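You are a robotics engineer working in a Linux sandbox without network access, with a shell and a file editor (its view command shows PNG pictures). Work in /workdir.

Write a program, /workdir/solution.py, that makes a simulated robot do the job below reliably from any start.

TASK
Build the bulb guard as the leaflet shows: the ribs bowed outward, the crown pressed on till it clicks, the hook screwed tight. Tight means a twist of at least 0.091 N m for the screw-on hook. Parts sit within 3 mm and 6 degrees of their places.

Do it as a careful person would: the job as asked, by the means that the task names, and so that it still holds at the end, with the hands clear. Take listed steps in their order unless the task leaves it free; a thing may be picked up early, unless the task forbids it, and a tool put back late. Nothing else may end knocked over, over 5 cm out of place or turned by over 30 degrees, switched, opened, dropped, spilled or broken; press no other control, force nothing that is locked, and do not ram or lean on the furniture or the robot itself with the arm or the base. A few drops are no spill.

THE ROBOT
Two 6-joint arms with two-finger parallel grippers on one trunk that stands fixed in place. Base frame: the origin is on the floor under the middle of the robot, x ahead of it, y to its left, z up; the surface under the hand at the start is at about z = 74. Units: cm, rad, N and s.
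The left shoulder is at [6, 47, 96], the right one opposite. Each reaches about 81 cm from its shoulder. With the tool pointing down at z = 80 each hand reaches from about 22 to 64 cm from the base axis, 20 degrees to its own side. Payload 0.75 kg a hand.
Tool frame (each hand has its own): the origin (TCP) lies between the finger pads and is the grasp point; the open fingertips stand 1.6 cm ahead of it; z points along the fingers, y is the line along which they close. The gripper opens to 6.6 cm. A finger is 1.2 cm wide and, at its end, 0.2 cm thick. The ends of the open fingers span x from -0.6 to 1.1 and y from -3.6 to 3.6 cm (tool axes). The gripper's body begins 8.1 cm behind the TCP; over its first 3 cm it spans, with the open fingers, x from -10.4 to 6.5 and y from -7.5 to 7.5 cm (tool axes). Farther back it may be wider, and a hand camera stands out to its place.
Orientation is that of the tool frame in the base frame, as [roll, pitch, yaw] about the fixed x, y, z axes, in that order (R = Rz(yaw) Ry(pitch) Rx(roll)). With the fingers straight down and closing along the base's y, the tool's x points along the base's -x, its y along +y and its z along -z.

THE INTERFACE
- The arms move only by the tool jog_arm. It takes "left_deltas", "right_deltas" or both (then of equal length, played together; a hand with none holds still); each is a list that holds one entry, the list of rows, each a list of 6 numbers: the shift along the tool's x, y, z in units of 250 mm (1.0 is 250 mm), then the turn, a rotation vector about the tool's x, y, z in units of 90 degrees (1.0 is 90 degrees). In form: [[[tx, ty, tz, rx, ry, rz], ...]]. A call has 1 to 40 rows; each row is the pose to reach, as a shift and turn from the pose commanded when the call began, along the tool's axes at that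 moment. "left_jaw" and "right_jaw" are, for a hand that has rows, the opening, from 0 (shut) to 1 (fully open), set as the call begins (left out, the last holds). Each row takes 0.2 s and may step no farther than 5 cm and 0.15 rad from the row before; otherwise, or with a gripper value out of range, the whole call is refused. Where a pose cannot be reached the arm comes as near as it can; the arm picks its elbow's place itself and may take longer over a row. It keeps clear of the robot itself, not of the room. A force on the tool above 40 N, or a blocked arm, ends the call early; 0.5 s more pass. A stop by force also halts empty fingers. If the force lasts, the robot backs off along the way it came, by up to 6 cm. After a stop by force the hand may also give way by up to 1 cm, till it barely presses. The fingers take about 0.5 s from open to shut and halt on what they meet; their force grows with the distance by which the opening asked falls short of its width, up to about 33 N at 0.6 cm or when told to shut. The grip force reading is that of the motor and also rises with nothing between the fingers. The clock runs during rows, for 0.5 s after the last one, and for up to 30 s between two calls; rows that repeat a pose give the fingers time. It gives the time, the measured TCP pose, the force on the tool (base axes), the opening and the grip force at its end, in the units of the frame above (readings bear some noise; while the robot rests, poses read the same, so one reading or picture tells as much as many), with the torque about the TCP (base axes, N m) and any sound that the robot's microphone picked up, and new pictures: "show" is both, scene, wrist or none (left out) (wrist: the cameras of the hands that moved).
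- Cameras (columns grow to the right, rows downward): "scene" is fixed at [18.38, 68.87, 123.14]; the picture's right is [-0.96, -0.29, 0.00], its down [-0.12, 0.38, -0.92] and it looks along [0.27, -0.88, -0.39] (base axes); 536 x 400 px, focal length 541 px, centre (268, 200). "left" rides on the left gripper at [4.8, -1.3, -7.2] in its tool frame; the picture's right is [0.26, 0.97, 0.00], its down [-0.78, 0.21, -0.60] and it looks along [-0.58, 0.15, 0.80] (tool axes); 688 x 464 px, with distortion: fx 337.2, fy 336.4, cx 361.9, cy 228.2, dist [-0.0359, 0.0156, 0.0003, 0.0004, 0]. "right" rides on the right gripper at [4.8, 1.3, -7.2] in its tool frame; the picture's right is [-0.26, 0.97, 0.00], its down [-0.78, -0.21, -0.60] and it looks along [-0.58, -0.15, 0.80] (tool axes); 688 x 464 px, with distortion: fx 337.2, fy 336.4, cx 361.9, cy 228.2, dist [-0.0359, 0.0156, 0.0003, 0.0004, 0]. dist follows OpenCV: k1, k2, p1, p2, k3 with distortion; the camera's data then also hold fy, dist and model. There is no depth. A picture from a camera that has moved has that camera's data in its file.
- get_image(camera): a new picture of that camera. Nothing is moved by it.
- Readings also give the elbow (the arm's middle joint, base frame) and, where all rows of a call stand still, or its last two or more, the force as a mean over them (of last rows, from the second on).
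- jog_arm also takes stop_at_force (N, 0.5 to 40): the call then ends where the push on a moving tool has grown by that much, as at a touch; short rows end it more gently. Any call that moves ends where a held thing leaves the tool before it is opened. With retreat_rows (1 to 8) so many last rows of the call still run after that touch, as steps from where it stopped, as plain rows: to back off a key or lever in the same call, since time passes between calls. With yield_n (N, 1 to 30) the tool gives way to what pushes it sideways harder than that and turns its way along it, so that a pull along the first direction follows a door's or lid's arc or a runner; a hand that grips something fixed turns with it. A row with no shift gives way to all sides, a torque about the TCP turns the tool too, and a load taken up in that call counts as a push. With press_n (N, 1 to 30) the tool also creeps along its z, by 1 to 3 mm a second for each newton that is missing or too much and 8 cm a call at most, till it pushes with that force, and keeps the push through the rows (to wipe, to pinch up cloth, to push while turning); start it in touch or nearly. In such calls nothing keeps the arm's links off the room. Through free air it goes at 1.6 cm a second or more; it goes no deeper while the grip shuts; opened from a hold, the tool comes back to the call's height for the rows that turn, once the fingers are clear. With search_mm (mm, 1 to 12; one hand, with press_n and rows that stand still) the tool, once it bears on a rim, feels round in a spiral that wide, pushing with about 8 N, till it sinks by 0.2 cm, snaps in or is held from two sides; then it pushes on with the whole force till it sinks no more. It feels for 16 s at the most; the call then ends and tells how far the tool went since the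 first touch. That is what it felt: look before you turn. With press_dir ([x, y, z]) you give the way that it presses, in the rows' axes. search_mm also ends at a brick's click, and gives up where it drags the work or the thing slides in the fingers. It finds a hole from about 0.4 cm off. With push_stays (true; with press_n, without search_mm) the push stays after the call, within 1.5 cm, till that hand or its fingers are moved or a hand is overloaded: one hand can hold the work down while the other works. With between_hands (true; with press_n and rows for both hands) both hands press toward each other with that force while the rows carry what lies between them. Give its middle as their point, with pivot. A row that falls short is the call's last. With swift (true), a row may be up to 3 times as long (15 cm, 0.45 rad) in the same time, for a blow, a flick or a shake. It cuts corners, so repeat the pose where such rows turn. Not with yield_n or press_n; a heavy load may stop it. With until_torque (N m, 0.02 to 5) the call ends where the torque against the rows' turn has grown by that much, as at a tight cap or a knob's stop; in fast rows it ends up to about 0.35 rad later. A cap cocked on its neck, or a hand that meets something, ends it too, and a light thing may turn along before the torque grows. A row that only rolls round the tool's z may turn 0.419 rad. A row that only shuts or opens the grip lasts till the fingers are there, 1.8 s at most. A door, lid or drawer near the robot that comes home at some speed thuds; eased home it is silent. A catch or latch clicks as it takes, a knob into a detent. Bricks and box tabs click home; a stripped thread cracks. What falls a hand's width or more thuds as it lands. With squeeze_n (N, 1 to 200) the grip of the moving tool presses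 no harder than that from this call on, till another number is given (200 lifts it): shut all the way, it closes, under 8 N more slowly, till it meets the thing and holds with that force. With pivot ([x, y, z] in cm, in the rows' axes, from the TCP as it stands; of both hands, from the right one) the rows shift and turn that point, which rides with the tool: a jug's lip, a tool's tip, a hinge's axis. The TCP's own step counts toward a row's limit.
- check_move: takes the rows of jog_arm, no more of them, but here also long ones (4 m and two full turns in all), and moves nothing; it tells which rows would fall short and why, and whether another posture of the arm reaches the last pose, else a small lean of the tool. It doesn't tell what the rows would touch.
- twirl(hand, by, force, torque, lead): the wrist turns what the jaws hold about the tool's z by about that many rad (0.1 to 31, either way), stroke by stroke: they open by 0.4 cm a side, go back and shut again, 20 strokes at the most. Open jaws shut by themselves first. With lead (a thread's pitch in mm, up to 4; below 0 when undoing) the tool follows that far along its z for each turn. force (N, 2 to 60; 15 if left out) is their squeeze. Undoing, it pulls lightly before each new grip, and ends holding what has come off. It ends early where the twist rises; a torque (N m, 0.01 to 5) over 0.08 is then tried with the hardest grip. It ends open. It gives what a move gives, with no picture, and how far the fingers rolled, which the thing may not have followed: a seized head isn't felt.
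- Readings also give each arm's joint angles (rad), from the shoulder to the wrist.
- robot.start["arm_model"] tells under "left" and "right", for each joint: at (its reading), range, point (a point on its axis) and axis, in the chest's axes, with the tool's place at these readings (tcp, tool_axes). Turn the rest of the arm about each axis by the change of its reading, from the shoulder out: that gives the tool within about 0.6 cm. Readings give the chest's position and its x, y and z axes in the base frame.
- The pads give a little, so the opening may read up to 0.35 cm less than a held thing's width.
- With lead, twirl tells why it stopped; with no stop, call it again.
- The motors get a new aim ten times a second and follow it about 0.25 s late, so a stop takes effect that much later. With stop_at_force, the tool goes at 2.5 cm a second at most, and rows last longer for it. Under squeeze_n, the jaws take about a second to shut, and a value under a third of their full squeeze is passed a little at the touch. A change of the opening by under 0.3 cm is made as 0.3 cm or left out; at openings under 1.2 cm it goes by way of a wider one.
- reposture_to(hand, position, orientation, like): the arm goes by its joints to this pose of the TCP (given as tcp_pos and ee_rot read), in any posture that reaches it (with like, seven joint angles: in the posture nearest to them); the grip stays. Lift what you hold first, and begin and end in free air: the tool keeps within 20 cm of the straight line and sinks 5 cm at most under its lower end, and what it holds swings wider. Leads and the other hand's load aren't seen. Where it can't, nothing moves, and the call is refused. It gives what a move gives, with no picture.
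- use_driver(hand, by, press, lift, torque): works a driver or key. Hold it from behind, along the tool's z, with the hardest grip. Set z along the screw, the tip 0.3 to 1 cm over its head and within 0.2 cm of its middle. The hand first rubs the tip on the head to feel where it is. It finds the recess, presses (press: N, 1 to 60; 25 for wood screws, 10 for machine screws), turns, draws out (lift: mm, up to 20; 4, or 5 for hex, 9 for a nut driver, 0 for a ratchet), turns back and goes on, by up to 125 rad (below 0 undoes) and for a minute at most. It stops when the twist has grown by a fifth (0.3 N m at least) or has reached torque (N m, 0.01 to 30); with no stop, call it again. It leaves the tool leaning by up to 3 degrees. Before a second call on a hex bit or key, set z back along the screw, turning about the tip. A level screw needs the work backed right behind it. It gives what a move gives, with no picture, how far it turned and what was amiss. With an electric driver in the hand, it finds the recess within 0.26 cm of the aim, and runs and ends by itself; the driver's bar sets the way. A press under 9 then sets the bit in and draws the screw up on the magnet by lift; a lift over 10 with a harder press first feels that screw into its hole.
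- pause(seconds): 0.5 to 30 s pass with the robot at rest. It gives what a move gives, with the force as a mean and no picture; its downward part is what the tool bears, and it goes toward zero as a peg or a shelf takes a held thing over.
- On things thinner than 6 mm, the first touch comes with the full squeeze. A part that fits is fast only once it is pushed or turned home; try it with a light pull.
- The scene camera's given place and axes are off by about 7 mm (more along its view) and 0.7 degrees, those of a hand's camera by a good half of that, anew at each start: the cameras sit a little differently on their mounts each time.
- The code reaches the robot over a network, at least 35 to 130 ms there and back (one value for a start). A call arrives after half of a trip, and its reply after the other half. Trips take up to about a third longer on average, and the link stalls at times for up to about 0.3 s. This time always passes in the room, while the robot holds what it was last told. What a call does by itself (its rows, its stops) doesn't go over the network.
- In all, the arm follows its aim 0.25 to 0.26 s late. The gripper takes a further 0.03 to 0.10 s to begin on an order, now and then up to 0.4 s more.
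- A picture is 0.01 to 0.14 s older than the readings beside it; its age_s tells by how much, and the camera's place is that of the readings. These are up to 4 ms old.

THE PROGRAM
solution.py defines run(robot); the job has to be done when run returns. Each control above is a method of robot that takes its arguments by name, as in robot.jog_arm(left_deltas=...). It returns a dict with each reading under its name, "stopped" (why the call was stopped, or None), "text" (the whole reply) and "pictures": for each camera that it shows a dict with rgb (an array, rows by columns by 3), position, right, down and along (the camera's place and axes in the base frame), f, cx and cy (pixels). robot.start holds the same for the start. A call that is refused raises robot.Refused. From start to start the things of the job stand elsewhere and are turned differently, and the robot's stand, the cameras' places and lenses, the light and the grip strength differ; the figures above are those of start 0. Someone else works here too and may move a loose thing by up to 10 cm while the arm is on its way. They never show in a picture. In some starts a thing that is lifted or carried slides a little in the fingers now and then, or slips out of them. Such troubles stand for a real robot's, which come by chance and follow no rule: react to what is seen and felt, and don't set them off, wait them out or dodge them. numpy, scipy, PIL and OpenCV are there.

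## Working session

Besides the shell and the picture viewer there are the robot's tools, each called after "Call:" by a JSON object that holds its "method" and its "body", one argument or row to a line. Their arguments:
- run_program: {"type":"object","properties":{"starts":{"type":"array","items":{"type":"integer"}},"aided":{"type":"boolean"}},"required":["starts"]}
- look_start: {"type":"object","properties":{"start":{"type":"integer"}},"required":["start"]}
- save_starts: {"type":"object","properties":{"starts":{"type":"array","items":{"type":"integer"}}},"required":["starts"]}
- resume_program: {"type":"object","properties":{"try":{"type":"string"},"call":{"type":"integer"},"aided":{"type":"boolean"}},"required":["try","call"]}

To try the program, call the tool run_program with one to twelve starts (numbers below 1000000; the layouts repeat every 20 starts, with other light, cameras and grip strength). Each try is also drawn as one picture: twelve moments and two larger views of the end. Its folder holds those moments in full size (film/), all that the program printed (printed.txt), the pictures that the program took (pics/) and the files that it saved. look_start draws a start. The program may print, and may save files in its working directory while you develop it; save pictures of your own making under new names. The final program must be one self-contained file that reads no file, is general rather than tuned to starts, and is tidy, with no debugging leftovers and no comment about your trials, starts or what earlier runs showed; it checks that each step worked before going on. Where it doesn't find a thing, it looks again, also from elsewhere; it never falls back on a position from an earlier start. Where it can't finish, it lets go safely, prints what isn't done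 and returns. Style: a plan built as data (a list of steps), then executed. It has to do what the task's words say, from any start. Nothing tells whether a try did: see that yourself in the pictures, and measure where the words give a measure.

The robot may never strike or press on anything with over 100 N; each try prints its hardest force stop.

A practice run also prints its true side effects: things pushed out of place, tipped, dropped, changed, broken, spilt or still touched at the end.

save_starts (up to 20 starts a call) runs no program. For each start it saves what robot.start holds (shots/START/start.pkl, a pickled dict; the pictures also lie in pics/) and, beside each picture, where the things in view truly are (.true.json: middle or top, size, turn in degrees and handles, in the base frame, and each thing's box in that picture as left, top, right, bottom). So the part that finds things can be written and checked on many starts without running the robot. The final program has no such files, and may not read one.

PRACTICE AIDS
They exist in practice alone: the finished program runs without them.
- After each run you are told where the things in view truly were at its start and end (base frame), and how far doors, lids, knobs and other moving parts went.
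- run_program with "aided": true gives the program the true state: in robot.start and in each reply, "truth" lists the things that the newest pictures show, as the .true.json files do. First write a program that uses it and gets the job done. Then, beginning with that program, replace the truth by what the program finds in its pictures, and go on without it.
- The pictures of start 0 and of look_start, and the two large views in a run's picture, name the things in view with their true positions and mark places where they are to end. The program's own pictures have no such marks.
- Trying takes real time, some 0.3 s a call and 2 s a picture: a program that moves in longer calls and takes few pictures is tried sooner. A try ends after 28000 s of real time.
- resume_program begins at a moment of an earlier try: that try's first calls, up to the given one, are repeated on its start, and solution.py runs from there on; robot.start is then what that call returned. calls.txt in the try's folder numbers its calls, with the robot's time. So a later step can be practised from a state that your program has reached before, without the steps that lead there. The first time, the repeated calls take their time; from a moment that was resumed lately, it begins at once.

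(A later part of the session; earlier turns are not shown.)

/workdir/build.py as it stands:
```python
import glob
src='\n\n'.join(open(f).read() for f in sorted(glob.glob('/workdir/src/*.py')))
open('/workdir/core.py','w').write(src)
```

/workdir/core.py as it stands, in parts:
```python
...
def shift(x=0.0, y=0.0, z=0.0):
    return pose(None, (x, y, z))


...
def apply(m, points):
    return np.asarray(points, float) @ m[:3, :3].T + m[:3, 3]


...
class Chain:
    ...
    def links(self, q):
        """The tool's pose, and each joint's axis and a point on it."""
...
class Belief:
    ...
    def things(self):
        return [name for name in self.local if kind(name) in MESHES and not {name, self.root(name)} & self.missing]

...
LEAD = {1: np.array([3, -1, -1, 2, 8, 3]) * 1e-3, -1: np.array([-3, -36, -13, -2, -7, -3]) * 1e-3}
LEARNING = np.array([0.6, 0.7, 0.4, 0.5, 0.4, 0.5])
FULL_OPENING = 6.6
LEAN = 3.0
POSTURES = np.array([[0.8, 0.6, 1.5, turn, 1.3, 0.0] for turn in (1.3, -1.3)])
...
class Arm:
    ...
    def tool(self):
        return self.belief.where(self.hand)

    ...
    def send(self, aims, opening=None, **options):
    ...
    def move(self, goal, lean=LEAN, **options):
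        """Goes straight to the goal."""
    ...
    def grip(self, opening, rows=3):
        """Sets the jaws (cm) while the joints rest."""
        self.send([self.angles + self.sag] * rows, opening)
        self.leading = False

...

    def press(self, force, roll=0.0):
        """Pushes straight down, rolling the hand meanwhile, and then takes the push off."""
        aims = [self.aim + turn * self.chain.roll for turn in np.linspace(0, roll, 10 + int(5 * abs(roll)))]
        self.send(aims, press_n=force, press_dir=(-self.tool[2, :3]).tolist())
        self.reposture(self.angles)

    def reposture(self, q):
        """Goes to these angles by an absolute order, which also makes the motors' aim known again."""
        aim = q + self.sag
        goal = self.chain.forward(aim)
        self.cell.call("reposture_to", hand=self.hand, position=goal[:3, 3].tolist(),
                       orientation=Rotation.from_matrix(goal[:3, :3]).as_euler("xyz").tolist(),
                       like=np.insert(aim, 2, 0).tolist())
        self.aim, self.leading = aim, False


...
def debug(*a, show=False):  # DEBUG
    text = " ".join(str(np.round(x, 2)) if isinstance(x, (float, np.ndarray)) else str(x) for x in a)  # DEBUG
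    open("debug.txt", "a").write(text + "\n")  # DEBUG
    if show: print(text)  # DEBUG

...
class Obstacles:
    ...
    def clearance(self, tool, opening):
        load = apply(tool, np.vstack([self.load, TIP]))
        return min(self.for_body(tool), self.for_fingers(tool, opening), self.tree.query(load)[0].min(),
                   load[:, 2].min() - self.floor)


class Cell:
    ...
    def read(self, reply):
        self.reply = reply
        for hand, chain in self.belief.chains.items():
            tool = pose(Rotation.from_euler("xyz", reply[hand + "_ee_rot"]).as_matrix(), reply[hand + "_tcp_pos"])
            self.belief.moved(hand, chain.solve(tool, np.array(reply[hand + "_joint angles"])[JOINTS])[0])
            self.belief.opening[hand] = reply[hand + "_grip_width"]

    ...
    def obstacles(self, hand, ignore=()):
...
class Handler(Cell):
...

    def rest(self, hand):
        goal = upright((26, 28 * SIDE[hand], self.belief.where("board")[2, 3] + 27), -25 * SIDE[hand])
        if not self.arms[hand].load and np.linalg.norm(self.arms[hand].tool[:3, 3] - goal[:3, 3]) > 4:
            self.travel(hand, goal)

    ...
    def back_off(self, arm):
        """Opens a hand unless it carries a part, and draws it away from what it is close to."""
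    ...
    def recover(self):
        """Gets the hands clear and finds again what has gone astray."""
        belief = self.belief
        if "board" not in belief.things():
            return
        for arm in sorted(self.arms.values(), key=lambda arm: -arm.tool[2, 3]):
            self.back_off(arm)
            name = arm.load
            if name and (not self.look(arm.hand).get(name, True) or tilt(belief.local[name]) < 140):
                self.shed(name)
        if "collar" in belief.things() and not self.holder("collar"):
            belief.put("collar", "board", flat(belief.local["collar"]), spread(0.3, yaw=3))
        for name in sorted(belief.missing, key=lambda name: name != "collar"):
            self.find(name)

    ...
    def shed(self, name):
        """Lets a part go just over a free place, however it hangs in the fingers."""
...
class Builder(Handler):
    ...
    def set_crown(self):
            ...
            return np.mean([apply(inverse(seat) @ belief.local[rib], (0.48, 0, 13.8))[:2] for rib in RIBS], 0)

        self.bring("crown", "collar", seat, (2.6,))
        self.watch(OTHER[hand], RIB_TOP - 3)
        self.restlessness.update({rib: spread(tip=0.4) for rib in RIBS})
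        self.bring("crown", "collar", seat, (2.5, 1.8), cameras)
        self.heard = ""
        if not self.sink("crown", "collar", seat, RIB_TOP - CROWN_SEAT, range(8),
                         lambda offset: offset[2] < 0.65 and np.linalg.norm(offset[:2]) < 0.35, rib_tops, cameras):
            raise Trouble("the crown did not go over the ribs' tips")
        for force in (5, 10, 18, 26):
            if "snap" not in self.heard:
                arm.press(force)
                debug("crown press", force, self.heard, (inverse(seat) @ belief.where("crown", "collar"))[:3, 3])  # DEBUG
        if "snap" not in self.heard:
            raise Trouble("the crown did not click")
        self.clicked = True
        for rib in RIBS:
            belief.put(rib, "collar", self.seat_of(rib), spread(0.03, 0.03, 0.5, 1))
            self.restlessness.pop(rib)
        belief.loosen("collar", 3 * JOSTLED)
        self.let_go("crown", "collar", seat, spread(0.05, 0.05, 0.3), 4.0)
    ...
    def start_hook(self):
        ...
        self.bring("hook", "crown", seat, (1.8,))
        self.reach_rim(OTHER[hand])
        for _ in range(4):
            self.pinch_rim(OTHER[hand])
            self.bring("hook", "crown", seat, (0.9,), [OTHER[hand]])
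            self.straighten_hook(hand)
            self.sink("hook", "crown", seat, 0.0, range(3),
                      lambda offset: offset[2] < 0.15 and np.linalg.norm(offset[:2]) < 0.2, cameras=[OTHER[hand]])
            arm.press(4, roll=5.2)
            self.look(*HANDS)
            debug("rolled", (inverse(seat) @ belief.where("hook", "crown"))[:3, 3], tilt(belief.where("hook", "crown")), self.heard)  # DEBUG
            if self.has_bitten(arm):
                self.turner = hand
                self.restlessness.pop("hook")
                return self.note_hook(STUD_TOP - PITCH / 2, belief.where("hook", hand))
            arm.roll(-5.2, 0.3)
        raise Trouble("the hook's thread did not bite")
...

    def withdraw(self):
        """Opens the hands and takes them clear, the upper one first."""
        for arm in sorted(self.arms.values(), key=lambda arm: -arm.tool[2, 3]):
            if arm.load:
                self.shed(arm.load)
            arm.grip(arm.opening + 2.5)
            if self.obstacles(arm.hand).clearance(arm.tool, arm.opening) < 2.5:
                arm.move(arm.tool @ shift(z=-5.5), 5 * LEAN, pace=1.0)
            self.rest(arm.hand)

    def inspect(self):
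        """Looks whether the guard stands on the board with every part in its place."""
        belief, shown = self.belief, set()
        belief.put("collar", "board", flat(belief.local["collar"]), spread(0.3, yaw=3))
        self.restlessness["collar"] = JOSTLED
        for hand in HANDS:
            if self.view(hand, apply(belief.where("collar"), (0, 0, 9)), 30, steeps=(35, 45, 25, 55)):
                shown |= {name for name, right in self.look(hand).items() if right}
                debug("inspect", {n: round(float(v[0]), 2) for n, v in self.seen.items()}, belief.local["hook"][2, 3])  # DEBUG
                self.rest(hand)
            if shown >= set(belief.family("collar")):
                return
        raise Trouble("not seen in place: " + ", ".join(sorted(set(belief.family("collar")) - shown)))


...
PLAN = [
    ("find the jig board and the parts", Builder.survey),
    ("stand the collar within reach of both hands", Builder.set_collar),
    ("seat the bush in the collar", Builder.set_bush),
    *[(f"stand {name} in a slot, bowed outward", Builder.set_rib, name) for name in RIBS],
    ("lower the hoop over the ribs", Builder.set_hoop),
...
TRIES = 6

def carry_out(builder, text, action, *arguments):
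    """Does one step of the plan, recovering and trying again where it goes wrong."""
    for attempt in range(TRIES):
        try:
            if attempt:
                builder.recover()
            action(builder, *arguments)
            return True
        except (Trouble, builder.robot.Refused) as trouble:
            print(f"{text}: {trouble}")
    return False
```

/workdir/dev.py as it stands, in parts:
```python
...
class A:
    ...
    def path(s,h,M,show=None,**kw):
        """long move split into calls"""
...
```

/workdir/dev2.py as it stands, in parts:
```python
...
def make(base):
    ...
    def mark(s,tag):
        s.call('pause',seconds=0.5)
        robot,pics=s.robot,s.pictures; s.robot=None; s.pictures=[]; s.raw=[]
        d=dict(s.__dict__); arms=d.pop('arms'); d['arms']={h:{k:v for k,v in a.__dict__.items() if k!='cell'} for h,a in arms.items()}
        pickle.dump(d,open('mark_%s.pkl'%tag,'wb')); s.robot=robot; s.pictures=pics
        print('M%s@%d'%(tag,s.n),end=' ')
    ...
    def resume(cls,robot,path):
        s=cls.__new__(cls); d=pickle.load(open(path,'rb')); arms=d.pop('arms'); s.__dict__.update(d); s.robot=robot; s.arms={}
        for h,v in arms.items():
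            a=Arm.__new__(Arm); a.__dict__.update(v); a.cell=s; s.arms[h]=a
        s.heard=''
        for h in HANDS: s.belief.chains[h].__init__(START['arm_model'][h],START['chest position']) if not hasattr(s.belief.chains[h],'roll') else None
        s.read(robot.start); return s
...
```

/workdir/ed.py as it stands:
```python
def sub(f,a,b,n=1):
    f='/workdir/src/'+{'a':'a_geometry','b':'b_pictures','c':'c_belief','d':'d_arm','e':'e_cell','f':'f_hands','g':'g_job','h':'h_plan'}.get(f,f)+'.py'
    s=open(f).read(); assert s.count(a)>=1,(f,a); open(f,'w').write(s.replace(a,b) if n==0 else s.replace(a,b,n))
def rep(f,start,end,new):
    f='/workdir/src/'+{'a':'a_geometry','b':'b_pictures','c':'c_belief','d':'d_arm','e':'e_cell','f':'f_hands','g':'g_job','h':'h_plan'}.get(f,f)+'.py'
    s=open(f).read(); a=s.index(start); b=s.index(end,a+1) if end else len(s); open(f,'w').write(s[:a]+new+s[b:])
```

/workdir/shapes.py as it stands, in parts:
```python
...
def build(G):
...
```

```bash
cd /workdir; cat dev2.py; cat ed.py; cat my/drops.py; cat dbg.py; cat t10.py; cat t16.py
```

```text
import sys,pickle,os,json
from dbg import *
import core
np.set_printoptions(precision=2,suppress=True,linewidth=200)
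START=pickle.load(open('/workdir/shots/2/start.pkl','rb'))
def make(base):
  class Dev(base):
    n=0; keep=True; verbose=True
    def call(s,control,**a):
        s.n+=1
        r=base.call(s,control,**a)
        if control=='get_image': s.raw=getattr(s,'raw',[])[-1:]+[(a['camera'],r['pictures'][a['camera']])]
        if r.get('truth'): s.truth=r['truth']
        extra={k:v for k,v in r.items() if not k.startswith(('left_','right_','chest')) and k not in('stopped','text','time','pictures','taken','truth') and 'joints allow' not in k}
        extra={k:v for k,v in extra.items() if not k.startswith('stopped')}
        if extra or r['stopped']: print('   call',s.n,control,str(r['stopped']).replace('; the commanded pose is now the measured one','; c=m')[:200],str(extra)[:300])
        return r
    def picture(s,c):
        p=base.picture(s,c); s.pre=pickle.dumps(s.belief); return p
    def look(s,*c,**k):
        s.raw=[]
        r=base.look(s,*c,**k)
        if s.keep:
            pickle.dump((s.pre,s.raw,s.restlessness,s.belief),open('l%04d.pkl'%s.n,'wb'))
            for p in s.pictures: cv2.imwrite('o%04d_%s.jpg'%(s.n,p.camera[0]),overlay(s.belief,p,2))
        if s.verbose>1 and min([v[0] for v in s.seen.values() if v[1]>=12]+[1])<0.6: print('look',s.n,c,' '.join('%s:%.0f/%d'%(n.replace(' ',''),v[0]*100,v[1]) for n,v in s.seen.items() if v[0]<0.6 and v[1]>=12))
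        open('looks.txt','a').write('%d %s %s\n'%(s.n,c,' '.join('%s:%.0f/%d'%(n.replace(' ',''),v[0]*100,v[1]) for n,v in s.seen.items())))
        return r
    def mark(s,tag):
        s.call('pause',seconds=0.5)
        robot,pics=s.robot,s.pictures; s.robot=None; s.pictures=[]; s.raw=[]
        d=dict(s.__dict__); arms=d.pop('arms'); d['arms']={h:{k:v for k,v in a.__dict__.items() if k!='cell'} for h,a in arms.items()}
        pickle.dump(d,open('mark_%s.pkl'%tag,'wb')); s.robot=robot; s.pictures=pics
        print('M%s@%d'%(tag,s.n),end=' ')
    @classmethod
    def resume(cls,robot,path):
        s=cls.__new__(cls); d=pickle.load(open(path,'rb')); arms=d.pop('arms'); s.__dict__.update(d); s.robot=robot; s.arms={}
        for h,v in arms.items():
            a=Arm.__new__(Arm); a.__dict__.update(v); a.cell=s; s.arms[h]=a
        s.heard=''
        for h in HANDS: s.belief.chains[h].__init__(START['arm_model'][h],START['chest position']) if not hasattr(s.belief.chains[h],'roll') else None
        s.read(robot.start); return s
    def true(s,*names):
        s.call('get_image',camera='scene')
        for t in s.truth['things'] if isinstance(s.truth,dict) else s.truth:
            if any(n in t['name'] for n in names): print('  true',t['name'],t['centre'],t['yaw'],t['tilt'],t['foot_top_z'])
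  return Dev

def replay(path,base=None):
    """a worker that stands just before a logged look"""
    pre,raw,rest,post=pickle.load(open(path,'rb'))
    base=base or Builder
    w=base.__new__(base); w.belief=pickle.loads(pre); w.restlessness=rest; w.post=post; w.cams=[c for c,_ in raw]
    pics={c:Picture(p,c+' camera') for c,p in raw}; w.picture=lambda c:pics[c]; w.pictures=list(pics.values())
    return w
def sub(f,a,b,n=1):
    f='/workdir/src/'+{'a':'a_geometry','b':'b_pictures','c':'c_belief','d':'d_arm','e':'e_cell','f':'f_hands','g':'g_job','h':'h_plan'}.get(f,f)+'.py'
    s=open(f).read(); assert s.count(a)>=1,(f,a); open(f,'w').write(s.replace(a,b) if n==0 else s.replace(a,b,n))
def rep(f,start,end,new):
    f='/workdir/src/'+{'a':'a_geometry','b':'b_pictures','c':'c_belief','d':'d_arm','e':'e_cell','f':'f_hands','g':'g_job','h':'h_plan'}.get(f,f)+'.py'
    s=open(f).read(); a=s.index(start); b=s.index(end,a+1) if end else len(s); open(f,'w').write(s[:a]+new+s[b:])
import sys,time,traceback; sys.path.insert(0,'/workdir')
from dev2 import *
def stiffness(w):
    arm=w.arms['right']; rng=np.random.default_rng(0); X=[];Y=[]
    q0=arm.angles.copy()
    for k in range(14):
        aim=q0+arm.sag+rng.uniform(-1,1,6)*[.003,.012,.005,.002,.006,.003]
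        r=arm.send([aim]*5)
        tool,axes,pts=arm.chain.links(arm.angles)
        F=np.array(r['right_ft_force']);T=np.array(r['right_wrist_torque'])
        tau=np.cross(axes,(tool[:3,3]-pts)/100)@F+axes@T
        X.append(aim-arm.angles);Y.append(tau)
    X,Y=np.array(X),np.array(Y)
    print('K',[ (round(np.polyfit(X[:,j],Y[:,j],1)[0],1),round(np.corrcoef(X[:,j],Y[:,j])[0,1],2)) for j in range(6)])
def run(robot):
    rng=np.random.default_rng(int(robot.start['pictures']['scene']['rgb'].sum()))
    class W(make(Builder)):
        count=None
        def call(s,control,**a):
            hand=[h for h in HANDS if h+'_deltas' in a]
            if s.count is not None and control=='jog_arm' and s.arms[hand[0]].load and len(a[hand[0]+'_deltas'][0])>2:
                s.count-=1
                if s.count<0:
                    h=hand[0]; s.count=None; rows=a[h+'_deltas'][0]; name=s.arms[h].load
                    a[h+'_deltas']=[rows[:rng.integers(len(rows)//3+1,len(rows)+1)]]
                    super().call(control,**a)
                    print('\nDROP',name,'from',s.belief.where(name,'board')[:3,3],'call',s.n)
                    super().call('jog_arm',**{h+'_deltas':[[[0]*6]*4],h+'_jaw':min(1,(s.arms[h].opening+1.2)/6.6)})
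                    super().call('jog_arm',**{h+'_deltas':[[[0]*6]*4],h+'_jaw':0})
                    s.arms[h].reposture(s.arms[h].angles)
                    super().call('get_image',camera='scene')
                    for t in s.truth['things'] if isinstance(s.truth,dict) else s.truth:
                        if kind(name) in t['name'] and (t['tilt']>6 or kind(name)!='rib'): print('  true',apply(inverse(s.belief.where('board')),t['centre']),t['yaw'],t['tilt'],t['foot_top_z'])
                    raise Trouble('dropped')
            return super().call(control,**a)
    w=W(robot)
    for k,step in enumerate(PLAN[:9]):
        if k==1: stiffness(w)
        if k==2: continue
        if k>=3: w.count=int(rng.integers(0,5))
        try: ok=carry_out(w,*step)
        except Exception: traceback.print_exc(file=sys.stdout); return
        w.count=None; w.mark(str(k))
        if not ok and w.belief.missing:
            w.lost=list(w.belief.missing)
            for n in w.lost: w.belief.missing.discard(n); w.belief.put(n,'board',shift(0,0,-60),spread())
        elif not ok: print('FAILED'); return
from core import *
COL={WOOD:(255,0,255),BLOCK:(0,255,255),ORANGE:(0,255,0),GREY:(255,0,0),BLACK:(0,255,255),FINGER:(255,255,0),HOLE:(0,255,255),INK:(0,0,255)}
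def overlay(b,pic,z=1,crop=None,without=()):
    im=cv2.resize((255*np.clip(pic.rgb/255.,0,1)**0.8).astype(np.uint8),None,fx=z,fy=z,interpolation=cv2.INTER_CUBIC)
    for n,o in b.outlines(pic,without).items():
        for p,c in zip(o['pixel'],o['paint']): cv2.circle(im,tuple(np.round(((p+0.5)*z-0.5)*8).astype(int).tolist()),5 if z<2 else 8,COL[c],-1,cv2.LINE_AA,3)
    if crop: x,y,w,h=crop; im=im[int(y*z):int((y+h)*z),int(x*z):int((x+w)*z)]
    return im[...,::-1].copy()
def sup(s): return {k:(round(float(a),2),n) for k,(a,n) in s.items()}
def fmt(m):
    x=untwist(m); return '[%.2f %.2f %.2f | %.1f %.1f %.1f]'%(*x[:3],*(x[3:]/DEG))
from dev2 import *
class R:
    start=None
def off(path):
    D=make(Builder); s=D.__new__(D); d=pickle.load(open(path,'rb')); arms=d.pop('arms'); s.__dict__.update(d); s.arms={}
    for h,v in arms.items():
        a=Arm.__new__(Arm); a.__dict__.update(v); a.cell=s; s.arms[h]=a
    return s
if __name__=='__main__':
  s=off('runs/041_start2/mark_11.pkl'); hand='left'
  arm, room = s.arms[hand], s.obstacles(hand)
  target=apply(s.belief.where("collar"), (0, 0, 13))
  aim = s.mounts[hand] @ about("x", 17)
  outward = np.arctan2(*(target - arm.chain.points[0])[1::-1]) / DEG
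  print(outward, fmt(s.arms['right'].tool))
  for steep in (10,20,30,40,50,60):
    for side in (0,30,-30,60,-60):
      for flip in (180,0):
        camera = shift(*target) @ about("z", outward + side - 90) @ about("x", -90 - steep) @ shift(z=-24)
        goal = camera @ about("z", flip) @ inverse(aim)
        q=arm.joints_for(goal)
        print(steep,side,flip,goal[:3,3],goal[:3,2],'%.1f'%room.clearance(goal,6.6),q)
from dev2 import *
import time
w=replay('runs/046_start50/l0503.pkl'); w.belief=w.post
b=w.belief; grid = [np.arange(-half - 2, half + 2, 0.4) for half in BOARD_HALF]
raised=shift(z=b.where('hoop','collar')[2,3])
for sc,pl in b.scan(w.pictures[0],PROBES['hoop'],'board',[raised],*grid): print(sc,fmt(pl))
print(fmt(b.local['collar']))
t=time.time(); print(w.spot('collar',True),time.time()-t,fmt(b.local['collar']))
b.put('collar','board',shift(-11.6,-1.4)@about('z',heading(b.local['collar'])),spread(0.5,yaw=15)); print(sup(b.fit(w.pictures,rough=[(b.family('collar'),10)])), b.unhidden(w.pictures[0],'collar'))
for f in ('046_start50/l0497','046_start40/l0514','046_start40/l0595'):
    w=replay('runs/%s.pkl'%f); w.arms={}; w.n=0; print(w.look(*w.cams)); print(sup(w.seen))
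```

```bash
cd /workdir; cp -r src my/src_047; cat > /tmp/e1.py <<'EOF'
from ed import *
sub('d','''LEARNING = np.array([0.6, 0.7, 0.4, 0.5, 0.4, 0.5])
''','''LEARNING = np.array([0.6, 0.7, 0.4, 0.5, 0.4, 0.5])
STIFFNESS = np.array([43, 265, 227, 10, 37, 10]) * 100.0  # N cm per rad
''')
rep('d','    def press(self, force, roll=0.0):','    def reposture','''    def screw(self, by, force):
        """Rolls the hand under a steady push downward, and then takes the push off."""
        aims = [self.aim + turn * self.chain.roll for turn in np.linspace(0, by, 10 + int(5 * abs(by)))]
        self.send(aims, press_n=force, press_dir=(-self.tool[2, :3]).tolist())
        self.reposture(self.angles)

    def push(self, force):
        """Pushes down for a moment, each joint led by its own share, so that nothing is pushed aside."""
        _, axes, points = self.chain.links(self.angles + self.belief.local[self.hand + " joints"])
        levers = -np.cross(axes, apply(self.tool, self.point) - points)[:, 2]
        friction = (self.lead[1] - self.lead[-1]) / 2 * np.clip(levers / 10, -1, 1)
        rest = self.angles + self.sag
        reply = self.send([rest + friction + min(t / 5, 1) * force * levers / STIFFNESS for t in range(8)])
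        debug("push", force, np.array(reply[self.hand + "_ft_force"]), reply["stopped"])  # DEBUG
        self.grip(None)

''')
sub('g','arm.press(4, roll=5.2)','arm.screw(5.2, force=4)')
sub('g','offset[2] < 0.65 and','offset[2] < 0.45 and')
sub('g','''        for force in (5, 10, 18, 26):
            if "snap" not in self.heard:
                arm.press(force)
''','''        for force in (6, 12, 18, 25):
            if "snap" not in self.heard:
                arm.push(force)
''')
rep('h','def carry_out',None,'''def carry_out(builder, text, action, *arguments):
    """Does one step of the plan, recovering and trying again where it goes wrong."""
    for attempt in range(TRIES):
        try:
            if attempt:
                builder.recover()
            action(builder, *arguments)
            return True
        except Exception as trouble:  # a refused call or a failed fit must not leave a part in the air either
            print(f"{text}: {trouble}")
            if not isinstance(trouble, Trouble): import traceback, sys; traceback.print_exc(file=sys.stdout)  # DEBUG
    return False


def run(robot):
    builder = Builder(robot)
    for number, step in enumerate(PLAN):
        if not carry_out(builder, *step):
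            builder.give_up()
            print("Not done: " + "; ".join(text for text, *_ in PLAN[number:]))
            return
    print("The bulb guard is built.")
''')
rep('g','    def withdraw(self):','    def inspect','''    def release(self, arm):
        """Opens a hand, over a free place if it carries a part, and takes it clear."""
        if arm.load:
            self.shed(arm.load)
        arm.grip(arm.opening + 2.5)
        if self.obstacles(arm.hand).clearance(arm.tool, arm.opening) < 2.5:
            arm.move(arm.tool @ shift(z=-5.5), 5 * LEAN, pace=1.0)
        self.rest(arm.hand)

    def withdraw(self):
        for arm in self.upper_first():
            self.release(arm)

    def give_up(self):
        """Lets go of everything as gently as it still can be done."""
        for arm in self.upper_first() if "board" in self.belief.things() else ():
            try:
                self.back_off(arm)
                self.release(arm)
            except (Trouble, self.robot.Refused) as trouble:
                print(f"the {arm.hand} hand could not be taken clear: {trouble}")

''')
sub('f','for arm in sorted(self.arms.values(), key=lambda arm: -arm.tool[2, 3]):','for arm in self.upper_first():')
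sub('f','''    def rest(self, hand):''','''    def upper_first(self):
        return sorted(self.arms.values(), key=lambda arm: -arm.tool[2, 3])

    def rest(self, hand):''')
EOF
python3 /tmp/e1.py 2>&1 || PYTHONPATH=/workdir python3 /tmp/e1.py
cat > final.py <<'EOF'
import re
exec(open('/workdir/build.py').read())
out=[l for l in src.split('\n') if not l.endswith('# DEBUG')]
text=re.sub(r'\n{4,}','\n\n\n','\n'.join(out))
open('/workdir/my/final.py','w').write(text)
compile(text,'final','exec'); print(len(text.split('\n')),'lines', 'debug' in text)
EOF
python3 final.py; ls runs | tail -8; ls runs/047_start3 | head -30; cat runs/047_start3/printed.txt | cut -c1-220
```

```text
1899 lines False
045_start39
046_start40
046_start41
046_start50
047_start10
047_start2
047_start3
047_start5
calls.txt
debug.txt
film
film.png
l0011.pkl
l0016.pkl
l0036.pkl
l0039.pkl
l0042.pkl
l0046.pkl
l0049.pkl
l0052.pkl
l0057.pkl
l0060.pkl
l0063.pkl
l0066.pkl
l0070.pkl
l0073.pkl
l0076.pkl
l0081.pkl
l0085.pkl
l0090.pkl
l0093.pkl
l0097.pkl
l0108.pkl
l0111.pkl
l0117.pkl
l0122.pkl
l0132.pkl
l0137.pkl
M0@18 K [(np.float64(-18.8), np.float64(-0.19)), (np.float64(-21.3), np.float64(-0.68)), (np.float64(-62.9), np.float64(-0.71)), (np.float64(8.5), np.float64(0.12)), (np.float64(-11.8), np.float64(-0.2)), (np.float64(-1.
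M1@82 
DROP rib 1 from [-10.14  19.81   3.63] call 98
  true [-2.48 20.32  1.71] -84.0 91 [76.0, 79.3]
stand rib 1 in a slot, bowed outward: dropped
found rib 1 board [16.87 12.48 -0.1 ] 90.13 view 0
stand rib 1 in a slot, bowed outward: the left hand did not get the rib 1 (opening 0.0 cm)
stand rib 1 in a slot, bowed outward: the rib 1 is not where it was
found rib 1 board [ 5.5  22.19  1.72] 87.7 view 1
trace rib 1 left False 0.7 [0. 0. 0. 0. 0. 0.] call 168
trace rib 1 left True 0.75 [-0.04  0.03 -1.02  1.14  0.64 -6.09] call 174
trace rib 1 right True 0.78 [ 0.14 -1.57 -0.21 -6.91  0.01  8.73] call 183
   call 205 jog_arm None {'heard': 'thud'}
stand rib 1 in a slot, bowed outward: the rib 1 is not where it was let go
found rib 1 board [17.35  8.08  1.61] 87.16 view 0
stand rib 1 in a slot, bowed outward: the rib 1 is not where it was
found rib 1 board [  4.61 -24.44  -0.3 ] 89.28 view 2
stand rib 1 in a slot, bowed outward: the rib 1 is not where it was
M3@237 
DROP rib 2 from [-7.85 -9.77  1.98] call 260
  true [ -1.98 -18.96   1.67] -19.0 103 [74.5, 80.7]
stand rib 2 in a slot, bowed outward: dropped
trace rib 2 left False 0.7 [0. 0. 0. 0. 0. 0.] call 269
found rib 2 board [ 6.48 -1.56 -0.35] 92.09 view 0
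stand rib 2 in a slot, bowed outward: the rib 2 is not where it was
found rib 2 board [7.72 1.7  2.46] 95.43 view 1
trace rib 2 left True 0.87 [-0.16  0.65  0.04 -0.34  1.   -2.43] call 316
trace rib 2 left True 0.73 [-0.7   0.01 -0.13 -0.2   1.2  -1.04] call 322
trace rib 2 left True 0.92 [-1.27 -1.11  0.69  0.3   8.49  4.08] call 325
trace rib 2 right True 0.78 [-0.14 -0.09 -0.11 -0.53  0.82 -1.05] call 382
   call 383 jog_arm None {'heard': 'thud'}
stand rib 2 in a slot, bowed outward: the rib 2 is not where it was let go
found rib 2 board [ -6.21 -10.61   0.51] 91.0 view 0
stand rib 2 in a slot, bowed outward: the rib 2 is not where it was
found rib 2 board [  5.29 -22.71   1.91] 91.05 view 0
stand rib 2 in a slot, bowed outward: the right hand has no free way to [26.  6. 89.]
found rib 2 board [  3.17 -20.6    0.41] 89.96 view 0
stand rib 2 in a slot, bowed outward: the right hand has no free way to [26.  6. 89.]
M4@447 FAILED
```

```bash
cd /workdir; cat > my/full.py <<'EOF'
import sys,time; sys.path.insert(0,'/workdir')
from dev2 import *
RESUME=None
def run(robot):
    w=make(Builder)(robot) if not RESUME else make(Builder).resume(robot,'/workdir/runs/%s/mark_%d.pkl'%RESUME)
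    for k,step in enumerate(PLAN):
        if RESUME and k<=RESUME[1]: continue
        ok=carry_out(w,*step); w.mark(str(k))
        if not ok: print('FAILED',step[0]); w.give_up(); return
EOF
cp my/full.py solution.py; df -h /workdir | tail -1; du -sh runs
```

```text
/dev/vda        252G  8.0G   74G  10% /
6.5G	runs
```

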